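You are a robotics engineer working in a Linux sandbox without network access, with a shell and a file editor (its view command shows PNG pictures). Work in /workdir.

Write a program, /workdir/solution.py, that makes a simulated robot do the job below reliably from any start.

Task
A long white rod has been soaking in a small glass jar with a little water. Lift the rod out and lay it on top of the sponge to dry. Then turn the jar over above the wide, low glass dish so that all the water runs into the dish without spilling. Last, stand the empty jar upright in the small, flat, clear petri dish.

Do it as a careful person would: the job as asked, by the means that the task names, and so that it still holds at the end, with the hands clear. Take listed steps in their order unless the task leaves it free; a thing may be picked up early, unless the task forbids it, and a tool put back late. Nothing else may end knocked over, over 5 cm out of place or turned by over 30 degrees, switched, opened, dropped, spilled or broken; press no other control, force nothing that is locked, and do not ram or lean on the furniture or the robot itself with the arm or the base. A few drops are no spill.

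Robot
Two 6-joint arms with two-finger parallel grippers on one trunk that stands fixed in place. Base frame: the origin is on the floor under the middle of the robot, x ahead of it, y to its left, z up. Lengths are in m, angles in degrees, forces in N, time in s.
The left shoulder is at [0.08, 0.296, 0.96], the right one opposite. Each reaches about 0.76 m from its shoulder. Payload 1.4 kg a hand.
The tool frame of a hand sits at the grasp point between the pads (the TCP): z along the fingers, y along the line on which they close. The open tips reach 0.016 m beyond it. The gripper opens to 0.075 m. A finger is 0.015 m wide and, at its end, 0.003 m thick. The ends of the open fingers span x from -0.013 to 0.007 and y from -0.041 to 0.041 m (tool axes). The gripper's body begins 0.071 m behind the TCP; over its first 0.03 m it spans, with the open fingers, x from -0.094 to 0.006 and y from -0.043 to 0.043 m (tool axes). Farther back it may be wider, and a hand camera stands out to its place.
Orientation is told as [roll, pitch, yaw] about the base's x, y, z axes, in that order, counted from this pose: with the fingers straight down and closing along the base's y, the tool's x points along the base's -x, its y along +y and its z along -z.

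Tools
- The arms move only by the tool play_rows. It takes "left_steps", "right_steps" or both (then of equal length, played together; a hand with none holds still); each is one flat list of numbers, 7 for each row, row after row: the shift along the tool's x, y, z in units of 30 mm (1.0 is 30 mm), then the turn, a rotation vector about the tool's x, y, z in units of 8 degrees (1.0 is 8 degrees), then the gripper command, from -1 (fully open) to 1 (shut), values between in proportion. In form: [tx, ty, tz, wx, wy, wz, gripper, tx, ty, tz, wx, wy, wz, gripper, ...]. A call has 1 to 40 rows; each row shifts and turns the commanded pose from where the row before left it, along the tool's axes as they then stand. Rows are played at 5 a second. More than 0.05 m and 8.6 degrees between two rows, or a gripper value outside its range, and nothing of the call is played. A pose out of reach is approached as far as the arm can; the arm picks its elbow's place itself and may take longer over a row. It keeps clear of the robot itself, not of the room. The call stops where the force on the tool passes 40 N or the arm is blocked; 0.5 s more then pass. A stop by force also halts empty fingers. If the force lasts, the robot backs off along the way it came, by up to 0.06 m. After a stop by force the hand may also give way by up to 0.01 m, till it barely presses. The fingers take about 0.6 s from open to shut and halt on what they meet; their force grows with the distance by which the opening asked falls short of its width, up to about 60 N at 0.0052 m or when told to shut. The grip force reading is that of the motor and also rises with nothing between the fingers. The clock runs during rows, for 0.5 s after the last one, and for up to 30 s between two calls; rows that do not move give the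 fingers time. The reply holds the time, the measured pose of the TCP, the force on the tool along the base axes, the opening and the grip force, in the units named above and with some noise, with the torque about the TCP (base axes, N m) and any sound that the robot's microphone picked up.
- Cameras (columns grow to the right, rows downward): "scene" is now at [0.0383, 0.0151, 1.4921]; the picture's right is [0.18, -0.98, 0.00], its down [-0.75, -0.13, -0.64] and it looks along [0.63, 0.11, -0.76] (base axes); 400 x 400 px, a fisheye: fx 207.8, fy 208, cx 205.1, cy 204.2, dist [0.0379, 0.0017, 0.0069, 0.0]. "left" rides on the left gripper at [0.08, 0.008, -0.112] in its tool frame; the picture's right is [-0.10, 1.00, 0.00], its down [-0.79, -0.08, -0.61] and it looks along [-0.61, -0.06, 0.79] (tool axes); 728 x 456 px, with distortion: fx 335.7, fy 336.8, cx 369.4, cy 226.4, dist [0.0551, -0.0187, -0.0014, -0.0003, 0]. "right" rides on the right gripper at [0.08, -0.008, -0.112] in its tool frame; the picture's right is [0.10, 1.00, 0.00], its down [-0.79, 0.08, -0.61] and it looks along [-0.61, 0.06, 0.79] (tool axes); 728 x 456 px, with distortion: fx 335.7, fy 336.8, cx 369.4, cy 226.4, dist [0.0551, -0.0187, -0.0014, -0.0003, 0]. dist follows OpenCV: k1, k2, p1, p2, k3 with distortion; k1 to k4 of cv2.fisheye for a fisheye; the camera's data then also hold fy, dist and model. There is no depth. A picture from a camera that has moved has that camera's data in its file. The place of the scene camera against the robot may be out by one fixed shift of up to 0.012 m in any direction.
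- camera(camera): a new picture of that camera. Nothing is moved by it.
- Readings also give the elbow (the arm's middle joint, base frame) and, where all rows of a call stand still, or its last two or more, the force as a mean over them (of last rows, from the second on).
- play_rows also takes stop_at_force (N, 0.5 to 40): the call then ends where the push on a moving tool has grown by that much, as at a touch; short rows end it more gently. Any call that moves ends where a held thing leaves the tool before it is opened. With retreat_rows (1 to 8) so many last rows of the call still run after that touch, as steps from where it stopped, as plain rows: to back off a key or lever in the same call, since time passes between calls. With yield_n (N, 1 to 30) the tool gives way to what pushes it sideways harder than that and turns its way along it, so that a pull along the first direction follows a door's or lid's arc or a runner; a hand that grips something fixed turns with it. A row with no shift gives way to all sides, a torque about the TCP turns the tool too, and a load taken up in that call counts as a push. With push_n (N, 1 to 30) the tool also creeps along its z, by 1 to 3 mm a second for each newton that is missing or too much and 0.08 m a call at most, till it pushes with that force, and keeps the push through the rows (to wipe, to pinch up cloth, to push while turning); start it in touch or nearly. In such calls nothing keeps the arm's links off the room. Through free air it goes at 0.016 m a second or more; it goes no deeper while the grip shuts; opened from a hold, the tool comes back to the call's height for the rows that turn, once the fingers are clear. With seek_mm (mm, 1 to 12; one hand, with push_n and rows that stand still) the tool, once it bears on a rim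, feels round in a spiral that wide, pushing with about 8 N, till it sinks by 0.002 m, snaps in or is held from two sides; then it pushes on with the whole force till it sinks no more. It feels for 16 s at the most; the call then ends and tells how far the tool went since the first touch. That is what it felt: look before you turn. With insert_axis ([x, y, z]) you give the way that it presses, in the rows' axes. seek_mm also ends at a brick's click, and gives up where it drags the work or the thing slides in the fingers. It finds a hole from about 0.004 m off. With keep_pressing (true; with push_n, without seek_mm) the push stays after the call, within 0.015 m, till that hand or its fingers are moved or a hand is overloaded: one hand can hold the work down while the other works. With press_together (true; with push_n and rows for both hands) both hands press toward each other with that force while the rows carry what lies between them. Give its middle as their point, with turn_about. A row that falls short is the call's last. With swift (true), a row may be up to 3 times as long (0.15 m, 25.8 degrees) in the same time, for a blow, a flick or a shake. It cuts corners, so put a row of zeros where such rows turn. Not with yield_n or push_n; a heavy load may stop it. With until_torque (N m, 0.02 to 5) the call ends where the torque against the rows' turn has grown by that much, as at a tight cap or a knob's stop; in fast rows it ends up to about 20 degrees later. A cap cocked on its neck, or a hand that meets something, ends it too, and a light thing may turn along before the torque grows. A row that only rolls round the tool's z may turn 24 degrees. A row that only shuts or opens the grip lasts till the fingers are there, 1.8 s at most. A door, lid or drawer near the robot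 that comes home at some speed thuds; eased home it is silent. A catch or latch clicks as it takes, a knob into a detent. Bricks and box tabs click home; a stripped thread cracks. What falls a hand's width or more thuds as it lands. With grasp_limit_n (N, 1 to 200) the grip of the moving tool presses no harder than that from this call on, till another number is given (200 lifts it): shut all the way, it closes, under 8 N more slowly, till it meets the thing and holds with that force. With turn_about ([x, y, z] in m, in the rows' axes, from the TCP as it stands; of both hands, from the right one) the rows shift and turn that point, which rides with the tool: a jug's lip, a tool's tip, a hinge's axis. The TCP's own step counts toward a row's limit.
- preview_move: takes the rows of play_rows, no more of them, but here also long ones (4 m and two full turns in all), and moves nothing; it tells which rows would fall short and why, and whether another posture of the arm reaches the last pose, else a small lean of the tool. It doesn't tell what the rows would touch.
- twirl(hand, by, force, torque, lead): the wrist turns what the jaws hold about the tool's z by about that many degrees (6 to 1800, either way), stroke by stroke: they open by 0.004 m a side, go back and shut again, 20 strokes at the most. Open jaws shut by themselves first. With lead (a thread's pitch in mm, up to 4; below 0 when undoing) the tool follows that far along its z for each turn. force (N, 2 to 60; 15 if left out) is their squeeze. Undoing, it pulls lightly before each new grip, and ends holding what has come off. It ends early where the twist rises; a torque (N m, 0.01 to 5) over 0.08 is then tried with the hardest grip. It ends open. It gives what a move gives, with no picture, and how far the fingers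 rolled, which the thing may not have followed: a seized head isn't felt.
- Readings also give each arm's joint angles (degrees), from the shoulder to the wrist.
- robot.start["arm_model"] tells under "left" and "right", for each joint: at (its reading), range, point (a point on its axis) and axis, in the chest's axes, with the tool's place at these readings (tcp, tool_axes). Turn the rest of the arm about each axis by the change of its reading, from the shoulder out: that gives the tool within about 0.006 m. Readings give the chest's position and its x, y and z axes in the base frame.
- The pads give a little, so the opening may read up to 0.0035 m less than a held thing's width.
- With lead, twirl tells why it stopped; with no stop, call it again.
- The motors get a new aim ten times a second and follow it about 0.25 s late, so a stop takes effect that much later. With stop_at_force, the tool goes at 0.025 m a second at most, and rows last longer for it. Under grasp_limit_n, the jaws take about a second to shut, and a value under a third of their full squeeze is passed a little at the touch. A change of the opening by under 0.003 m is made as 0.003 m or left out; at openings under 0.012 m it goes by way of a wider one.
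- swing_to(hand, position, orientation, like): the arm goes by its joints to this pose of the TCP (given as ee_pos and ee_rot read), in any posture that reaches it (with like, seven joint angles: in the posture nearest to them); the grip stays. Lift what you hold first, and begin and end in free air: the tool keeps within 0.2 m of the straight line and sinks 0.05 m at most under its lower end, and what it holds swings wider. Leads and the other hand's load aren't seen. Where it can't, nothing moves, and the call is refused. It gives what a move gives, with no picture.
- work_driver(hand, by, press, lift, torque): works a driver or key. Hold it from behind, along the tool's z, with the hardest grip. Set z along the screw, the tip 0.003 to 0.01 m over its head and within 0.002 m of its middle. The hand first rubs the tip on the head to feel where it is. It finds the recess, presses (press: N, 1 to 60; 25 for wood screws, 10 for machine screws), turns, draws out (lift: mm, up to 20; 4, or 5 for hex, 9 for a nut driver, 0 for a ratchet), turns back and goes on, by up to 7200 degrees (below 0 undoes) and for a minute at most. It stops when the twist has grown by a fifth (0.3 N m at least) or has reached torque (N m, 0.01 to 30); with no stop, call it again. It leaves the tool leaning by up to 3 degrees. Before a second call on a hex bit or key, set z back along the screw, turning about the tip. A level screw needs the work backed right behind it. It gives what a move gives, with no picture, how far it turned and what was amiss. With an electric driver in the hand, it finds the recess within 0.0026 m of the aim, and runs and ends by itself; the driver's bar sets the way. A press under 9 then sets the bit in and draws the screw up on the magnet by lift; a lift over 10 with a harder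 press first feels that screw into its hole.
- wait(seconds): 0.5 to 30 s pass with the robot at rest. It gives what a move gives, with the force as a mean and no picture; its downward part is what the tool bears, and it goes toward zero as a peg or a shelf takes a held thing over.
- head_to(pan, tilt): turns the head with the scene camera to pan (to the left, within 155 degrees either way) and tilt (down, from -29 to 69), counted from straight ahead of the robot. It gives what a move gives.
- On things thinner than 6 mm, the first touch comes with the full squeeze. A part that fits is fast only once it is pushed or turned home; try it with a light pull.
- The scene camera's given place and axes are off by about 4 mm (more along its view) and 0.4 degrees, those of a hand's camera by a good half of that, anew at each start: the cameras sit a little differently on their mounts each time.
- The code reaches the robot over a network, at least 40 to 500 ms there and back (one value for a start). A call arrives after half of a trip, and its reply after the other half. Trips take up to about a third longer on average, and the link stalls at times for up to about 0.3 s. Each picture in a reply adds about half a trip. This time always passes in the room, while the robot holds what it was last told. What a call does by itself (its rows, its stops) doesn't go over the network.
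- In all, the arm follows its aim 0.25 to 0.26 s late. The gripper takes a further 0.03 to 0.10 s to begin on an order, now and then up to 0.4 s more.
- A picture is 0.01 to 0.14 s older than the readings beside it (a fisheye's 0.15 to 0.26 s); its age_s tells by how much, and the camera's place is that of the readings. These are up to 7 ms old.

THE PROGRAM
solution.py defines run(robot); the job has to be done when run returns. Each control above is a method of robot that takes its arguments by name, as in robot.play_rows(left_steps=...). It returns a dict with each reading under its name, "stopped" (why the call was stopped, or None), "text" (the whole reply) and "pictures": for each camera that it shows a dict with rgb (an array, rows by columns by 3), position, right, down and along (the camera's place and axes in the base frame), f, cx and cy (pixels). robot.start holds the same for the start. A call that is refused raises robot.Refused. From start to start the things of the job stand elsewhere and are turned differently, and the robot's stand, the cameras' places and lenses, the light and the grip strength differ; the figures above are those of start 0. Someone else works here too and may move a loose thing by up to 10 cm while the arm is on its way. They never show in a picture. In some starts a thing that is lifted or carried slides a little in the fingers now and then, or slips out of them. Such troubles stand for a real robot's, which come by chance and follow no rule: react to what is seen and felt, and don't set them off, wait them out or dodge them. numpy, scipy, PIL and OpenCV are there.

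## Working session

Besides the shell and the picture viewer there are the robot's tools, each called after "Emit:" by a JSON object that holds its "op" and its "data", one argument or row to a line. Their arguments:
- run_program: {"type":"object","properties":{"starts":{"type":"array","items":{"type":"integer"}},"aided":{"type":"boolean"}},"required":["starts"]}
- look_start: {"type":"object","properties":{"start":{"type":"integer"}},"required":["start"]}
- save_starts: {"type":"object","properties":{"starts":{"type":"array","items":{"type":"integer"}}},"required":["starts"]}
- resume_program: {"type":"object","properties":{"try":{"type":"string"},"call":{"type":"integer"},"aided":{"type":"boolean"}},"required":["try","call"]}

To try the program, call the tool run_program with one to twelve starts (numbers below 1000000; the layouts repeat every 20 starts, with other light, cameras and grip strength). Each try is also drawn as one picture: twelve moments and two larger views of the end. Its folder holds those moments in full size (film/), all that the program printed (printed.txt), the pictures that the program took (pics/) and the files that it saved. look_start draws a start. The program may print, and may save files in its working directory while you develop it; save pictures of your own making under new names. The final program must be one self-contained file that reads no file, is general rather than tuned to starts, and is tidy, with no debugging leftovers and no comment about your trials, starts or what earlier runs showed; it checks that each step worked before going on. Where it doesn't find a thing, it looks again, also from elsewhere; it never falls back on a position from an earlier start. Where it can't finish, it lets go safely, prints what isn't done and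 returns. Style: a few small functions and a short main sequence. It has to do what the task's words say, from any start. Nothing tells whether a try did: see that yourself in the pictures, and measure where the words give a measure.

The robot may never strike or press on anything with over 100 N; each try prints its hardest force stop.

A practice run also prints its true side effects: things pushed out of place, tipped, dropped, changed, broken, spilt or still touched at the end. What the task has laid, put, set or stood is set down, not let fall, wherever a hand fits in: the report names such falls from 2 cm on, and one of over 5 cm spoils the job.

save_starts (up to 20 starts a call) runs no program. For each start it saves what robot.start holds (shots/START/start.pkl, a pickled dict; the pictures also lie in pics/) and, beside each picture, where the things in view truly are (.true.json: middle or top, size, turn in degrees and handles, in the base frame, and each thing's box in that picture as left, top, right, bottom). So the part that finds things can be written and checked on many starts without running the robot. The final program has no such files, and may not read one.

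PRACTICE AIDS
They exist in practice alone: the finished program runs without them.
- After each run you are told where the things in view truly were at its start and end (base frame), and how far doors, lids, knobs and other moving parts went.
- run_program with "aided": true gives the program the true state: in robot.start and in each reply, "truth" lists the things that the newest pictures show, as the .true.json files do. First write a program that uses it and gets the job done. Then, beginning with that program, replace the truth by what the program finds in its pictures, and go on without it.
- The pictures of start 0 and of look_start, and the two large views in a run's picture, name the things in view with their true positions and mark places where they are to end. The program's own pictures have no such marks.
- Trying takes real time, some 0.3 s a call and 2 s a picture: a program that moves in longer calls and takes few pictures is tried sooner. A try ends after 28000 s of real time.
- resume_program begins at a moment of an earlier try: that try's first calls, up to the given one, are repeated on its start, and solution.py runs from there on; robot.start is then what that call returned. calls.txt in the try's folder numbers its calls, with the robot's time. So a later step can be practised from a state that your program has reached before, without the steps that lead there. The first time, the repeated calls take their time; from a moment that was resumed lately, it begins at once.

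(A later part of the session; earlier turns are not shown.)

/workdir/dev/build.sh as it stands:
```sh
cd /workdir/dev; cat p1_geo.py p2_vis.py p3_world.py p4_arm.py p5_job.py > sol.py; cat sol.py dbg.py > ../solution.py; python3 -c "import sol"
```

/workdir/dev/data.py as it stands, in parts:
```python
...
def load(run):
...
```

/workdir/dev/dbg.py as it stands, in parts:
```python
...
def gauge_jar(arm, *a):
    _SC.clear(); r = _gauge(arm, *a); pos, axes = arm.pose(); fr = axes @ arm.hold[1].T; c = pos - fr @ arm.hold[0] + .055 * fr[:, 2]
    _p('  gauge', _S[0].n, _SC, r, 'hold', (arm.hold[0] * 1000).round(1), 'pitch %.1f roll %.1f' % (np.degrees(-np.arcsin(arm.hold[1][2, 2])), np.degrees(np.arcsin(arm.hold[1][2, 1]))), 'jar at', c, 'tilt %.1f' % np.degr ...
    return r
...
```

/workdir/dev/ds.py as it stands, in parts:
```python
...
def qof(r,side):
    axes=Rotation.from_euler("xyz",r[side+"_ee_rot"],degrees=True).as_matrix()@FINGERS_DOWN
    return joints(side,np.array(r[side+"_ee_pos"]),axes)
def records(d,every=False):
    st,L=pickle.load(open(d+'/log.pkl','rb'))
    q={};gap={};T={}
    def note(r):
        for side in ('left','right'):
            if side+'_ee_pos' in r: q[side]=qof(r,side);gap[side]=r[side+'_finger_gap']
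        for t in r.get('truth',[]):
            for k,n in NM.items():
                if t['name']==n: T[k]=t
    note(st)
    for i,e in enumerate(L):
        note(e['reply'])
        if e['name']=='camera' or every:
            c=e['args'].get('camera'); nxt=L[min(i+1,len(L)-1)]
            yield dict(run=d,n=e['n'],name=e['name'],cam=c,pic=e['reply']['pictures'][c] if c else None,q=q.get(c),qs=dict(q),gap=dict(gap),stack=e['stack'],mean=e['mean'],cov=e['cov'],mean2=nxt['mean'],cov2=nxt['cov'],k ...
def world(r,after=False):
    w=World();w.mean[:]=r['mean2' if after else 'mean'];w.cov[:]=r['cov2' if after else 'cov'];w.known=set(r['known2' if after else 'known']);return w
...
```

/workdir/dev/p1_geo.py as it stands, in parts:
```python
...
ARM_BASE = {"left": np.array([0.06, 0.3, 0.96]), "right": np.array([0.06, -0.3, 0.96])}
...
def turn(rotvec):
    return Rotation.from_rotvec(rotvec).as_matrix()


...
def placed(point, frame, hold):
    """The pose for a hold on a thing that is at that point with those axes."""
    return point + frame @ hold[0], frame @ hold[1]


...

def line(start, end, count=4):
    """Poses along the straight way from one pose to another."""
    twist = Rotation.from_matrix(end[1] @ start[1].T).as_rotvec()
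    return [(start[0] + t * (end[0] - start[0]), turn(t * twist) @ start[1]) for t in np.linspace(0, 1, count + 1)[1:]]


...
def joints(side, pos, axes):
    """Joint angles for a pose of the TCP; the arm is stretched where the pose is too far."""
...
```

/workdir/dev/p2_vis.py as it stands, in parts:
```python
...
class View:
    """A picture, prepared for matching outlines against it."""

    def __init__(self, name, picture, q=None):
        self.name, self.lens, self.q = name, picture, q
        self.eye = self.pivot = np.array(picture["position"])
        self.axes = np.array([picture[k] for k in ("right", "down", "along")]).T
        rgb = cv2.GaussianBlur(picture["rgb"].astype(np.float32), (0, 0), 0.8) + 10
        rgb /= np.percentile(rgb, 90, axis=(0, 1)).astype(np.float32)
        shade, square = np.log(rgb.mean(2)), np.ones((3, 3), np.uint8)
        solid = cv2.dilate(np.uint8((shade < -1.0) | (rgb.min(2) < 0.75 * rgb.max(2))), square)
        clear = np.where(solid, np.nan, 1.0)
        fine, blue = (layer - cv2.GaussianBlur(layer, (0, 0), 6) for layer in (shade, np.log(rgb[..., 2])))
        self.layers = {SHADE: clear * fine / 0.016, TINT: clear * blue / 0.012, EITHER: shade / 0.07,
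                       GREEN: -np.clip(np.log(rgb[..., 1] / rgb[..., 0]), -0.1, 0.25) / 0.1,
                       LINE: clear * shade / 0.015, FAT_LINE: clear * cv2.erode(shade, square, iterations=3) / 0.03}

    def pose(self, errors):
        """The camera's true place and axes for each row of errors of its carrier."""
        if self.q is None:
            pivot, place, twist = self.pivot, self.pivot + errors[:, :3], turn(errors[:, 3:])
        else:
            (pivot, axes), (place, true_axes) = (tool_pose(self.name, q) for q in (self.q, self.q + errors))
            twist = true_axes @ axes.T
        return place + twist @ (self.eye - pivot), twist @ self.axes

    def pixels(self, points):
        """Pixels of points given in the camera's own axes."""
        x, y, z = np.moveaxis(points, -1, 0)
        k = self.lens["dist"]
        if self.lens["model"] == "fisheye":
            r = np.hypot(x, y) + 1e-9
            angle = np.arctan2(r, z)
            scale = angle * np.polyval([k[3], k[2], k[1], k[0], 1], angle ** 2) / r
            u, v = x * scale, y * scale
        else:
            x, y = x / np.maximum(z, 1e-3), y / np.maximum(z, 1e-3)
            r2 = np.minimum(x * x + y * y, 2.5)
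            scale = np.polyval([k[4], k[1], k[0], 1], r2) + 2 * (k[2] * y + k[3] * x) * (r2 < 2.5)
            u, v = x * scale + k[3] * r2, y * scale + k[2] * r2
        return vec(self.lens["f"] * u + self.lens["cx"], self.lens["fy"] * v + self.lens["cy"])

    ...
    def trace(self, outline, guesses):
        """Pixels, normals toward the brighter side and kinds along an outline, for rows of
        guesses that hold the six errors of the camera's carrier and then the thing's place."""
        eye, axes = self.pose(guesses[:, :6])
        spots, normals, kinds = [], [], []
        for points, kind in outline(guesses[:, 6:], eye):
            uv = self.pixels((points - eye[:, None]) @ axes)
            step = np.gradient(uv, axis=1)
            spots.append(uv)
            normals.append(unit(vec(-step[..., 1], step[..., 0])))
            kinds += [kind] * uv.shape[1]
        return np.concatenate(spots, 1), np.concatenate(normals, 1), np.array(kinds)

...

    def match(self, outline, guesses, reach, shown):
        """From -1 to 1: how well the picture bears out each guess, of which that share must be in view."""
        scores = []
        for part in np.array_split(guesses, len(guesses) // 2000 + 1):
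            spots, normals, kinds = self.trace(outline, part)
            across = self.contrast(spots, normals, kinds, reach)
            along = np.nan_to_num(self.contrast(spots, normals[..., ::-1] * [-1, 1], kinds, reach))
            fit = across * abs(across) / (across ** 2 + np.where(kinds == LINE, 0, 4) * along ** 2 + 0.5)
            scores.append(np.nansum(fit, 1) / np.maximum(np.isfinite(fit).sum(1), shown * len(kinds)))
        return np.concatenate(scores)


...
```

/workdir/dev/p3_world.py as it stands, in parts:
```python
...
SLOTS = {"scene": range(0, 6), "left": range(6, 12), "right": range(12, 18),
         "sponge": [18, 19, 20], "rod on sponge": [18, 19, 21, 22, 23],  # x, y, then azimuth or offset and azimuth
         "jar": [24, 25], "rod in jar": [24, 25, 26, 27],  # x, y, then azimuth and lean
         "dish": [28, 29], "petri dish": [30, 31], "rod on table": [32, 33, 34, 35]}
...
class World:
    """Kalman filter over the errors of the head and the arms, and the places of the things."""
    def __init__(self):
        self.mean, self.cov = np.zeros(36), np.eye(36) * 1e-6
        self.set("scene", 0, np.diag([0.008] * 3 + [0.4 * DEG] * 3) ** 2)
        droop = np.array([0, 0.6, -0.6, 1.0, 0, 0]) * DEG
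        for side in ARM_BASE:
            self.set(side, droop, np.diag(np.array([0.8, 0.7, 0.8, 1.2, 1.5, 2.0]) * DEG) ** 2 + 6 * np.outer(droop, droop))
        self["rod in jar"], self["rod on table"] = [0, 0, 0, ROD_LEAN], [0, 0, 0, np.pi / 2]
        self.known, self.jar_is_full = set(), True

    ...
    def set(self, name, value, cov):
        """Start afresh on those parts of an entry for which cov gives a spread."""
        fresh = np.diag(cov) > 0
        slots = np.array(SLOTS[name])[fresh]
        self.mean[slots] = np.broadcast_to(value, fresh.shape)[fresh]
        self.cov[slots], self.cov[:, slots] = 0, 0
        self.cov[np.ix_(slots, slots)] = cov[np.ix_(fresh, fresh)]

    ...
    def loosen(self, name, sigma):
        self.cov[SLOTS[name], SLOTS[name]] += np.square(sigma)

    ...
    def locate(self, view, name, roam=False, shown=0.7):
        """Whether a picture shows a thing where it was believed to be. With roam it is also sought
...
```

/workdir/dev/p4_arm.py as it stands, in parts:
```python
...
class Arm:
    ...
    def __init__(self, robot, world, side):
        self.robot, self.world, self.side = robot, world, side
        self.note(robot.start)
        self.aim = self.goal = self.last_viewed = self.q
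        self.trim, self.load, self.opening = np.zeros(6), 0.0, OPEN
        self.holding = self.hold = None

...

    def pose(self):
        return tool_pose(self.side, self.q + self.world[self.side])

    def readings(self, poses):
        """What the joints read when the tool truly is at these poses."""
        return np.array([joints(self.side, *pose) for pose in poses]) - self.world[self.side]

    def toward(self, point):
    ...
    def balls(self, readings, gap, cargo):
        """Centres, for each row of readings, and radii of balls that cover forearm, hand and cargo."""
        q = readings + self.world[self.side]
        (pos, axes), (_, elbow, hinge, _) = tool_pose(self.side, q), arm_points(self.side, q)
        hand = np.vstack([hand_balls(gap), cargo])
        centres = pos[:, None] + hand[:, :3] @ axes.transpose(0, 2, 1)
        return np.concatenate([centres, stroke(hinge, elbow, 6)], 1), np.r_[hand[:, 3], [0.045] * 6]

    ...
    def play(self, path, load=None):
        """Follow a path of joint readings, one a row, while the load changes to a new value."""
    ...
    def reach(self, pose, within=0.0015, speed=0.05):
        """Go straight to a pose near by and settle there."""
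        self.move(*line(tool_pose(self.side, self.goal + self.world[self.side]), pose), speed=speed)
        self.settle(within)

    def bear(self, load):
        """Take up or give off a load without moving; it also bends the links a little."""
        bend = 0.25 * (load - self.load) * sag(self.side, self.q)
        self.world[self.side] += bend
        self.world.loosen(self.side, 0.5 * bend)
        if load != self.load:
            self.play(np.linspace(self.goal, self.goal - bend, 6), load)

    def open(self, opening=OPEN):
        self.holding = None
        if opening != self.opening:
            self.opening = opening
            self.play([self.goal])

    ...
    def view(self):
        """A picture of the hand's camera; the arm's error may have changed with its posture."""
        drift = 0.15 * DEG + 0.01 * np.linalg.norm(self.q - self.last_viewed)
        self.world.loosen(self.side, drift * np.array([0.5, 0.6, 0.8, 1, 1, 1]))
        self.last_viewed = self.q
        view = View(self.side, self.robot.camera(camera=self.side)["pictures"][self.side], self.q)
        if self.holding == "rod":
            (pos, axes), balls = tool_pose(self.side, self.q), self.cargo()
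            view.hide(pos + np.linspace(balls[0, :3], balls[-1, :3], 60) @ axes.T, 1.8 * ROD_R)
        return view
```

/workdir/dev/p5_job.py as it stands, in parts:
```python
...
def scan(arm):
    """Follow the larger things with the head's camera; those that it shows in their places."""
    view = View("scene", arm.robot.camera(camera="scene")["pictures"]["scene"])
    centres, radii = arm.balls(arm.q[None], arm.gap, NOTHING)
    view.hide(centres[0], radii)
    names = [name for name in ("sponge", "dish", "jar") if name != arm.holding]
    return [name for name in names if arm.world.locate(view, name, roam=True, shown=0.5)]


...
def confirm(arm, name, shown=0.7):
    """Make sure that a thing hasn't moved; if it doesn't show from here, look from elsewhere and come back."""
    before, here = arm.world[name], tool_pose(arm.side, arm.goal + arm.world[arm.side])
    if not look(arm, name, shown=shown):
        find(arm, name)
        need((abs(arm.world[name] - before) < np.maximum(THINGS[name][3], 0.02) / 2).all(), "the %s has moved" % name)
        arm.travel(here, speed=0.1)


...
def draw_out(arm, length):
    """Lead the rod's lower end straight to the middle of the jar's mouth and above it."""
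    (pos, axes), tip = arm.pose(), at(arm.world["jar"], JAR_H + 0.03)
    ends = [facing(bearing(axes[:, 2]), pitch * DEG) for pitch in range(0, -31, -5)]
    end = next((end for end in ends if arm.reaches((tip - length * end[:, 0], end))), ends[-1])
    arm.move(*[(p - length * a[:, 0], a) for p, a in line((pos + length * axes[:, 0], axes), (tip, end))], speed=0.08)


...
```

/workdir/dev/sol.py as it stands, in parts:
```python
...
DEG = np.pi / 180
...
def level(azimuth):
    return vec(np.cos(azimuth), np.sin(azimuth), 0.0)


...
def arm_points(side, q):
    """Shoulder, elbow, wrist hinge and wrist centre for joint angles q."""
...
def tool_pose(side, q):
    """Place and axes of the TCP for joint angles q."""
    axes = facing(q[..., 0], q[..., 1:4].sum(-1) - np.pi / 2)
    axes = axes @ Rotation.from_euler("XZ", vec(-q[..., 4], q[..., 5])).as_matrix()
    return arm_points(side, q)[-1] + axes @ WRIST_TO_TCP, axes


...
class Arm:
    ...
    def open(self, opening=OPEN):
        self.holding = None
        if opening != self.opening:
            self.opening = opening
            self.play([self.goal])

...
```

```bash
cd /workdir/dev; cat > fm3.py <<'E'
import pickle,numpy as np
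from sol import *
from ds import qof
from scipy.optimize import minimize
np.set_printoptions(precision=1,suppress=True,linewidth=170)
R=pickle.load(open('fe.pkl','rb'))
P=np.diag(np.array([.8,.8,1,1.5,1.2,1.2])*DEG)**2;Pi=np.linalg.inv(P)
def jac(side,q):
    p,a=tool_pose(side,q);J=[]
    for j in range(6):
        d=np.zeros(6);d[j]=1e-5;p2,a2=tool_pose(side,q+d)
        J.append(np.r_[p2-p,Rotation.from_matrix(a2@a.T).as_rotvec()]/1e-5)
    return np.array(J).T,p,a
runs=[k for k in sorted({(r['run'],r['side']) for r in R}) if sum((r['run'],r['side'])==k for r in R)>=10]
Q0={k:qof(pickle.load(open(k[0]+'/log.pkl','rb'))[0],k[1]) for k in runs}
for k in runs: print(k,np.degrees(Q0[k]),tool_pose(k[1],Q0[k])[0]*100)
for r in R:
    q=r['q']+r['e'];r['J'],p,r['a']=jac(r['side'],q);r['Ji']=np.linalg.inv(r['J']);Ci=np.linalg.inv(r['cov']);r['H']=Ci-Pi;r['h']=Ci@r['e']-Pi@r['prior']
    pts=arm_points(r['side'],q);hand=p-0.13*r['a'][:,2];r['lev']=np.array([((hand-x)@level(q[0])) for x in pts[:3]])
def fit(qref,const,show=False,sb=1e-4):
    tot=[]
    for k in runs:
        rs=[r for r in R if (r['run'],r['side'])==k];K=-jac(k[1],Q0[k] if qref is None else qref)[0][:3] if qref is not False else np.zeros((3,6))
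        A=0;b=0;D=[];S=np.r_[[2*DEG]*6,[.003]*3,[.3*DEG]*3,[sb]*3]
        for r in rs:
            a=r['a'];Ji=r['Ji'];F=np.hstack([np.eye(6)+Ji[:,:3]@K,Ji@np.block([[a,0*a],[0*a,a]]),Ji[:,:3]])
            c=Ji[:,:3]@(const[:3]+a[:,2]*const[3])+np.r_[0,const[4:7]*(r['lev']-[.4,.3,.08])*10,0,0]
            h=r['h']-r['H']@c;A=A+F.T@r['H']@F;b=b+F.T@h;D.append((F,r['H'],h))
        x=np.linalg.solve(A+np.diag(S**-2.),b)
        for F,H,h in D: d=np.linalg.solve(H+Pi,h-H@F@x);tot.append(d@(H+Pi)@d)
        if show: print('     ',np.degrees(x[:6]),x[6:9]*1e3,x[12:]*1e3)
    return np.mean(tot)
z=np.zeros(7)
print('start ref',fit(None,z,1),fit(None,z,1,.01))
o=minimize(lambda c:fit(None,c/1e3),z,method='BFGS',options=dict(maxiter=20));print('start+const',o.fun,o.x)
q0=np.array([0,20,100,60,0,0.])
o=minimize(lambda c:fit(c[:6]*DEG*10,np.r_[c[6:],0,0,0]/1e3),np.r_[q0/10,z[:4]],method='BFGS',options=dict(maxiter=30));print('ref+const',o.fun,o.x[:6]*10,o.x[6:],tool_pose('right',o.x[:6]*10*DEG)[0]*100)
o=minimize(lambda c:fit(False,c/1e3,0,.02),z,method='BFGS',options=dict(maxiter=20));print('free+const',o.fun,o.x);fit(False,o.x/1e3,1,.02)
E
OMP_NUM_THREADS=1 timeout 550 python3 fm3.py
```

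```text
('../runs/029_start0', 'right') [-0.3 26.8 93.3 59.7  0.4 -0.3] [ 39.8 -30.1  88.4]
('../runs/029_start1', 'right') [-0.3 26.8 93.3 59.7  0.3 -0.3] [ 39.8 -30.1  88.4]
('../runs/030_start10', 'right') [-0.3 26.8 93.3 60.   0.4 -0.3] [ 39.7 -30.1  88.4]
('../runs/030_start17', 'right') [-0.3 26.8 93.3 59.8  0.4 -0.2] [ 39.8 -30.1  88.4]
('../runs/030_start2', 'right') [ 0.3 26.8 93.3 59.8  0.4 -0.3] [ 39.8 -29.7  88.4]
('../runs/030_start3', 'right') [ 0.  26.8 93.2 59.9  0.4 -0.3] [ 39.8 -29.9  88.4]
('../runs/030_start5', 'right') [-0.2 26.8 93.4 59.7  0.4 -0.3] [ 39.7 -30.   88.4]
('../runs/030_start8', 'right') [ 0.1 26.7 93.3 59.7  0.4 -0.3] [ 39.8 -29.8  88.5]
      [-0.5  0.6  0.2  1.2  1.6 -0.7] [ 2.   1.3 -1.5] [0.1 0.1 0. ]
      [-0.   0.6 -0.1  2.9  0.6 -2. ] [ 2.8 -2.2 -1.3] [ 0. -0. -0.]
      [ 0.1  1.  -0.6  0.3  1.2  4.6] [-0.6  4.3 -1.3] [ 0.1 -0.   0.1]
      [ 0.8  1.2 -0.  -0.2 -2.2  0.7] [ 3.3  0.4 -6.5] [ 0.  -0.1  0. ]
      [ 0.   0.2 -0.1  1.1  0.5  0.7] [ 4.2  2.3 -5.7] [ 0.2  0.1 -0. ]
      [-0.   1.4 -0.8  0.4 -0.3 -0.4] [-3.6  1.9 -3.1] [ 0.1 -0.1  0. ]
      [-0.5  1.2 -0.5  5.8  2.4  0.9] [ 1.3 -0.8 -7.4] [-0.1 -0.1 -0.1]
      [ 0.1  0.4  0.3  3.7 -0.5  1.1] [ 3.4  0.8 -6.9] [ 0.3 -0.2  0.1]
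      [-0.2  0.8 -1.4  2.3  1.4 -0.2] [ -1.4  -1.1 -10.1] [ 6.9  2.7 -9.8]
      [ 0.1  0.6 -0.6  3.2  0.5 -2.1] [ 1.9 -2.5 -3.9] [ 2.6  0.4 -3.3]
      [ 0.1  1.  -0.1 -1.5  0.9  4.5] [11.5  6.1  3.1] [ 6.2 -1.4  7.5]
      [ 0.9  1.1 -0.1 -0.1 -2.2  0.2] [ 3.1  1.  -6.7] [ 1.2 -0.9 -0.4]
      [ 0.   0.1 -0.9  1.6  0.6  1.4] [  2.1   2.6 -10. ] [ 4.6  0.5 -5.4]
      [ 0.1  1.3 -1.1  0.6 -0.2 -1.1] [-4.4  3.1 -4.7] [ 2.8 -1.4 -2.4]
      [-0.5  1.1 -0.7  5.4  2.4 -0.1] [ -2.   -0.9 -14.2] [ 2.6 -0.3 -9.8]
      [ 0.1  0.4 -0.   3.9 -0.2 -0. ] [ 3.9  2.6 -7. ] [ 2.5 -1.9 -0.1]
start ref 32.828917668198635 30.992405568901873
start+const 28.76452137300787 [ 0.9 -0.3 -1.1 -0.2  5.3 -0.7 -1.9]
ref+const 31.64989838894228 [ -3.5  42.9  54.4  86.2  10.5 -14. ] [ 3.6  0.  -2.7 -0.6] [ 45.3 -30.4  94.5]
free+const 28.133125771159808 [ 0.  -0.   0.1  0.5  5.2 -0.2 -4.2]
      [-0.2 -0.5  0.6  1.3  1.3 -0.1] [-1.   0.1 -4.7] [11.5 -0.1 -6.8]
      [ 0.1 -0.7  1.5  2.1  0.5 -2. ] [ 2.5 -0.8  2. ] [14.5 -1.3  1.5]
      [ 0.1 -0.3  1.2 -2.   1.   4.5] [4.6 6.4 2.3] [ 0.9 -8.4  6. ]
      [ 1.  -0.1  1.3 -0.6 -2.   0.2] [ 3.   0.9 -3.5] [3.3 0.1 6.6]
      [ 0.1 -1.1  0.4  1.1  0.7  1.5] [ 2.   2.2 -7.2] [ 8.  -1.5 -9.8]
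      [ 0.2 -0.1  0.2  0.1 -0.1 -0.9] [-5.3  3.3 -2.1] [ 3.2 -1.3 -2.1]
      [-0.3 -0.3  1.   4.7  2.3  0. ] [-1.9  0.3 -8.9] [24.4 -5.5 -7.7]
      [ 0.2 -0.8  0.8  3.4 -0.2 -0. ] [-0.1  2.6 -7.1] [19.6 -2.1 -9.2]
```

```bash
cd /workdir/dev; python3 - <<'E'
s=open('fm3.py').read()
s=s[:s.index("z=np.zeros(7)")]
s=s.replace("for k in runs: print(k,np.degrees(Q0[k]),tool_pose(k[1],Q0[k])[0]*100)\n","").replace(">=10]",">=4]")
s=s.replace("c=Ji[:,:3]@(const[:3]+a[:,2]*const[3])+np.r_[0,const[4:7]*(r['lev']-[.4,.3,.08])*10,0,0]","c=C(r,k,const)")
s+='''
def rad(side,q): return np.linalg.norm((tool_pose(side,q)[0]-ARM_BASE[side])[:2])
models={
 'none':(1,lambda r,k,c:0*r['e']),
 'cart':(1,lambda r,k,c:r['Ji'][:,2]*c[0]*10*(rad(k[1],r['q'])**2-rad(k[1],Q0[k])**2)),
 'cart+z':(2,lambda r,k,c:r['Ji'][:,2]*(c[1]+c[0]*10*(rad(k[1],r['q'])**2-rad(k[1],Q0[k])**2))),
 'cart+z+load':(3,lambda r,k,c:r['Ji'][:,2]*(c[1]+c[2]*(r['held']=='jar')+c[0]*10*(rad(k[1],r['q'])**2-rad(k[1],Q0[k])**2))),
 'shoulder':(1,lambda r,k,c:np.r_[0,c[0]*10*(rad(k[1],r['q'])-rad(k[1],Q0[k])),0,0,0,0]),
 'shoulder+z':(2,lambda r,k,c:r['Ji'][:,2]*c[1]+np.r_[0,c[0]*10*(rad(k[1],r['q'])-rad(k[1],Q0[k])),0,0,0,0]),
 'q1':(1,lambda r,k,c:np.r_[0,c[0]*10*(r['q'][1]-Q0[k][1]),0,0,0,0]),
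 'lev':(3,lambda r,k,c:np.r_[0,c[:3]*(r['lev']-[.33,.25,.0])*10,0,0]),
}
for name,(n,C) in models.items():
    o=minimize(lambda c:fit(None,c/1e3),np.zeros(n),method='BFGS',options=dict(maxiter=20));print(name,'%.1f'%o.fun,o.x)
    if name in('cart','shoulder'): fit(None,o.x/1e3,1)
'''
open('fm4.py','w').write(s)
E
OMP_NUM_THREADS=1 timeout 550 python3 fm4.py
```

```text
none 31.9 [0.]
cart 30.7 [-1.8]
      [-0.5 -0.2  0.5  1.1  1.5 -1. ] [ 0.4  1.5 -1.1] [0.1 0.1 0.1]
      [ 0.1 -0.2  0.3  2.8  0.5 -2.2] [ 1.2 -1.7 -0.9] [0. 0. 0.]
      [ 0.1  0.2 -0.2 -0.1  1.3  4.6] [-2.2  4.3 -0.6] [ 0.1 -0.   0. ]
      [ 0.8  0.3  0.3 -0.2 -2.1  0.6] [ 1.5  0.8 -6.1] [ 0.1 -0.1  0.1]
      [ 0.6 -1.5  0.9 -1.8  2.   4.9] [ 1.1 -6.2 -2. ] [-0. -0.  0.]
      [-0.  -0.6  0.1  1.1  0.6  0.6] [ 2.3  2.5 -5. ] [0.2 0.1 0.1]
      [ 0.4 -0.2 -0.7  5.3  0.4  0.4] [-2.9 -0.5 -5. ] [ 0. -0.  0.]
      [-0.   0.5 -0.5  0.3 -0.3 -0.2] [-5.6  2.1 -2.3] [ 0.1 -0.1  0.1]
      [-0.4  0.3 -0.1  5.7  2.4  0.6] [-0.6 -0.6 -7. ] [-0.  -0.1 -0.1]
      [ 0.1 -0.4  0.6  3.5 -0.4  1.1] [ 1.4  0.9 -5.9] [ 0.2 -0.2  0.1]
cart+z 30.0 [-2.2  3.8]
cart+z+load 29.6 [-2.4  4.2 -0.7]
shoulder 30.3 [3.5]
      [-0.4 -0.6  0.8  1.   1.5 -1.2] [ 0.   1.6 -0.7] [0.1 0.1 0.1]
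      [ 0.1 -0.7  0.6  2.7  0.4 -2.2] [ 1.  -1.7 -0.3] [0. 0. 0.]
      [ 0.1 -0.3  0.1 -0.2  1.2  4.6] [-2.6  4.4 -0. ] [ 0.1 -0.   0. ]
      [ 0.8 -0.1  0.6 -0.3 -2.1  0.5] [ 1.2  1.  -5.5] [ 0.1 -0.1  0.1]
      [ 0.6 -2.1  1.  -1.7  2.   4.9] [ 1.2 -6.2 -0.7] [-0. -0.  0.]
      [-0.  -1.2  0.3  1.   0.6  0.5] [ 2.2  2.7 -4.1] [0.2 0.1 0.1]
      [ 0.4 -0.9 -0.4  5.2  0.3  0.4] [-2.3 -0.6 -3.5] [0. 0. 0.]
      [ 0.  -0.1 -0.2  0.2 -0.2 -0.2] [-5.7  2.2 -1.2] [ 0.1 -0.1  0.1]
      [-0.4 -0.3  0.3  5.5  2.4  0.6] [-0.7 -0.5 -6.2] [-0.1 -0.1 -0.1]
      [ 0.1 -0.8  0.8  3.5 -0.4  1. ] [ 0.9  1.  -5.4] [ 0.3 -0.2  0.1]
shoulder+z 29.6 [4.3 4. ]
q1 28.9 [1.2]
lev 28.0 [ 5.5 -1.6 -3. ]
```

```bash
cd /workdir/dev; python3 - <<'E'
def sub(f,a,b):
    s=open(f).read(); assert s.count(a)==1,(f,a,s.count(a)); open(f,'w').write(s.replace(a,b))
sub('p2_vis.py','''    """A picture, prepared for matching outlines against it."""

    def __init__(self, name, picture, q=None):
        self.name, self.lens, self.q = name, picture, q
        self.eye = self.pivot = np.array(picture["position"])
        self.axes = np.array([picture[k] for k in ("right", "down", "along")]).T
''','''    """A picture, prepared for matching outlines against it.

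    carrier maps rows of six errors to the true poses of the head or the hand that took it."""

    def __init__(self, name, picture, carrier):
        self.name, self.lens, self.carrier = name, picture, carrier
        self.eye, self.axes = np.array(picture["position"]), np.array([picture[k] for k in ("right", "down", "along")]).T
        pos, axes = carrier(np.zeros(6))
        self.mount = (self.eye - pos) @ axes, axes.T @ self.axes
''')
s=open('p2_vis.py').read()
a=s.index('    def pose(self, errors):');b=s.index('    def pixels(self')
s=s[:a]+s[b:]
s=s.replace("eye, axes = self.pose(guesses[:, :6])","eye, axes = placed(*self.carrier(guesses[:, :6]), self.mount)")
s=s.replace('''    def match(self, outline''','''    def share(self, outline, guess):
        """How much of an outline lies in the picture."""
        spots = self.trace(outline, guess[None])[0][0]
        return ((spots > 0) & (spots < self.lens["rgb"].shape[1::-1])).all(1).mean()

    def match(self, outline''')
open('p2_vis.py','w').write(s)
sub('p1_geo.py','''def line(start, end''','''def nudged(pose, errors):
    """The pose shifted by the first three errors and turned by the last three."""
    return pose[0] + errors[..., :3], turn(errors[..., 3:]) @ pose[1]


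def line(start, end''')
sub('p3_world.py','''        droop = np.array([0, 0.6, -0.6, 1.0, 0, 0]) * DEG
        for side in ARM_BASE:
            self.set(side, droop, np.diag(np.array([0.8, 0.7, 0.8, 1.2, 1.5, 2.0]) * DEG) ** 2 + 6 * np.outer(droop, droop))
''','''        for side in ARM_BASE:
            self.set(side, np.radians([0, 0.8, -0.2, 1.5, 0, 0]), np.diag(np.radians([0.6, 0.6, 0.6, 2.7, 1.8, 2.4])) ** 2)
''')
sub('p4_arm.py',"self.aim = self.goal = self.last_viewed = self.q","self.aim = self.goal = self.home = self.last_viewed = self.q")
sub('p4_arm.py','''    def pose(self):
        return tool_pose(self.side, self.q + self.world[self.side])

    def readings(self, poses):
        """What the joints read when the tool truly is at these poses."""
        return np.array([joints(self.side, *pose) for pose in poses]) - self.world[self.side]
''','''    def zeroing(self, errors):
        """The shift by which the tool's place is read right in the home posture, whatever the joints' errors."""
        return tool_pose(self.side, self.home)[0] - tool_pose(self.side, self.home + errors)[0]

    def pose(self, q, errors=None):
        """Where the tool truly is when the joints read q."""
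        errors = self.world[self.side] if errors is None else errors
        pos, axes = tool_pose(self.side, q + errors)
        return pos + self.zeroing(errors), axes

    def readings(self, poses):
        """What the joints read when the tool truly is at these poses."""
        errors = self.world[self.side]
        shift = self.zeroing(errors)
        return np.array([joints(self.side, pos - shift, axes) for pos, axes in poses]) - errors
''')
sub('p4_arm.py','''        q = readings + self.world[self.side]
        (pos, axes), (_, elbow, hinge, _) = tool_pose(self.side, q), arm_points(self.side, q)
''','''        (pos, axes), (_, elbow, hinge, _) = self.pose(readings), arm_points(self.side, readings)
''')
sub('p4_arm.py',"line(tool_pose(self.side, self.goal + self.world[self.side]), pose)","line(self.pose(self.goal), pose)")
s=open('p4_arm.py').read()
a=s.index('    def bear(self');b=s.index('    def open(self')
s=s[:a]+'''    def bear(self, load):
        """Take up or give off a load without moving."""
        if load != self.load:
            self.play([self.goal] * 6, load)

'''+s[b:]
s=s.replace('["pictures"][self.side], self.q)','["pictures"][self.side], partial(self.pose, self.q))')
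s=s.replace('view = View(self.side, self.robot.camera(camera=self.side)["pictures"][self.side], partial(self.pose, self.q))','''picture = self.robot.camera(camera=self.side)["pictures"][self.side]
        view = View(self.side, picture, partial(self.pose, self.q))''')
open('p4_arm.py','w').write(s)
s=open('p5_job.py').read()
s=s.replace("arm.pose()","arm.pose(arm.q)").replace("tool_pose(arm.side, arm.goal + arm.world[arm.side])","arm.pose(arm.goal)")
s=s.replace('''    view = View("scene", arm.robot.camera(camera="scene")["pictures"]["scene"])
''','''    picture = arm.robot.camera(camera="scene")["pictures"]["scene"]
    view = View("scene", picture, partial(nudged, (np.array(picture["position"]), np.eye(3))))
''')
open('p5_job.py','w').write(s)
s=open('dbg.py').read();s=s.replace("arm.pose();","arm.pose(arm.q);");open('dbg.py','w').write(s)
s=open('ds.py').read()
s=s.replace("    note(st)\n","    note(st);home=dict(q)\n").replace("yield dict(run=d,","yield dict(home=home,run=d,")
s+='''
def carrier(r,side=None):
    side=side or r['cam'];q=r['qs'][side];h=r['home'][side]
    def f(e):
        p,a=tool_pose(side,q+e);return p+tool_pose(side,h)[0]-tool_pose(side,h+e)[0],a
    return f
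def view(r):
    if r['cam']=='scene': return View('scene',r['pic'],partial(nudged,(np.array(r['pic']['position']),np.eye(3))))
    return View(r['cam'],r['pic'],carrier(r))
'''
open('ds.py','w').write(s)
E
sh build.sh
cat > pin.py <<'E'
"""replay the pictures with the things pinned to the truth; keeps the carrier's errors for each picture"""
import sys,os
from ds import *
from multiprocessing import Pool
def one(d):
    if os.path.exists(d+'/pin.pkl'): return
    out={};w=World();last={}
    for r in records(d):
        side=r['cam'];v=view(r);held=[h[0] for h in r['holds'].values()]
        if side!='scene':
            drift=0.15*DEG+0.01*np.linalg.norm(r['q']-last.get(side,r['q']));last[side]=r['q'];w.loosen(side,drift*np.array([.5,.6,.8,1,1,1]))
        for n in ('sponge','dish','jar','petri dish'):
            if n in held or n not in r['T'] or n not in r['known2'] or (n=='petri dish' and side=='scene'): continue
            p=list(r['T'][n]['centre'][:2])+([r['mean2'][20]] if n=='sponge' else [])
            w.set(n,p,np.diag([.0005,.0005,.03][:len(p)])**2);w.known.add(n)
            w.locate(v,n,shown=.6)
        s=SLOTS[side];out[r['n']]=(w[side],w.cov[np.ix_(s,s)])
    pickle.dump(out,open(d+'/pin.pkl','wb'));print(d,np.degrees(w['right']).round(1),(w['scene'][:3]*1e3).round())
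if __name__=='__main__':
    with Pool(2) as p: p.map(one,sys.argv[1:],1)
E
OMP_NUM_THREADS=1 timeout 570 python3 pin.py ../runs/029_start* ../runs/030_start*
```

```text
(no output)
```

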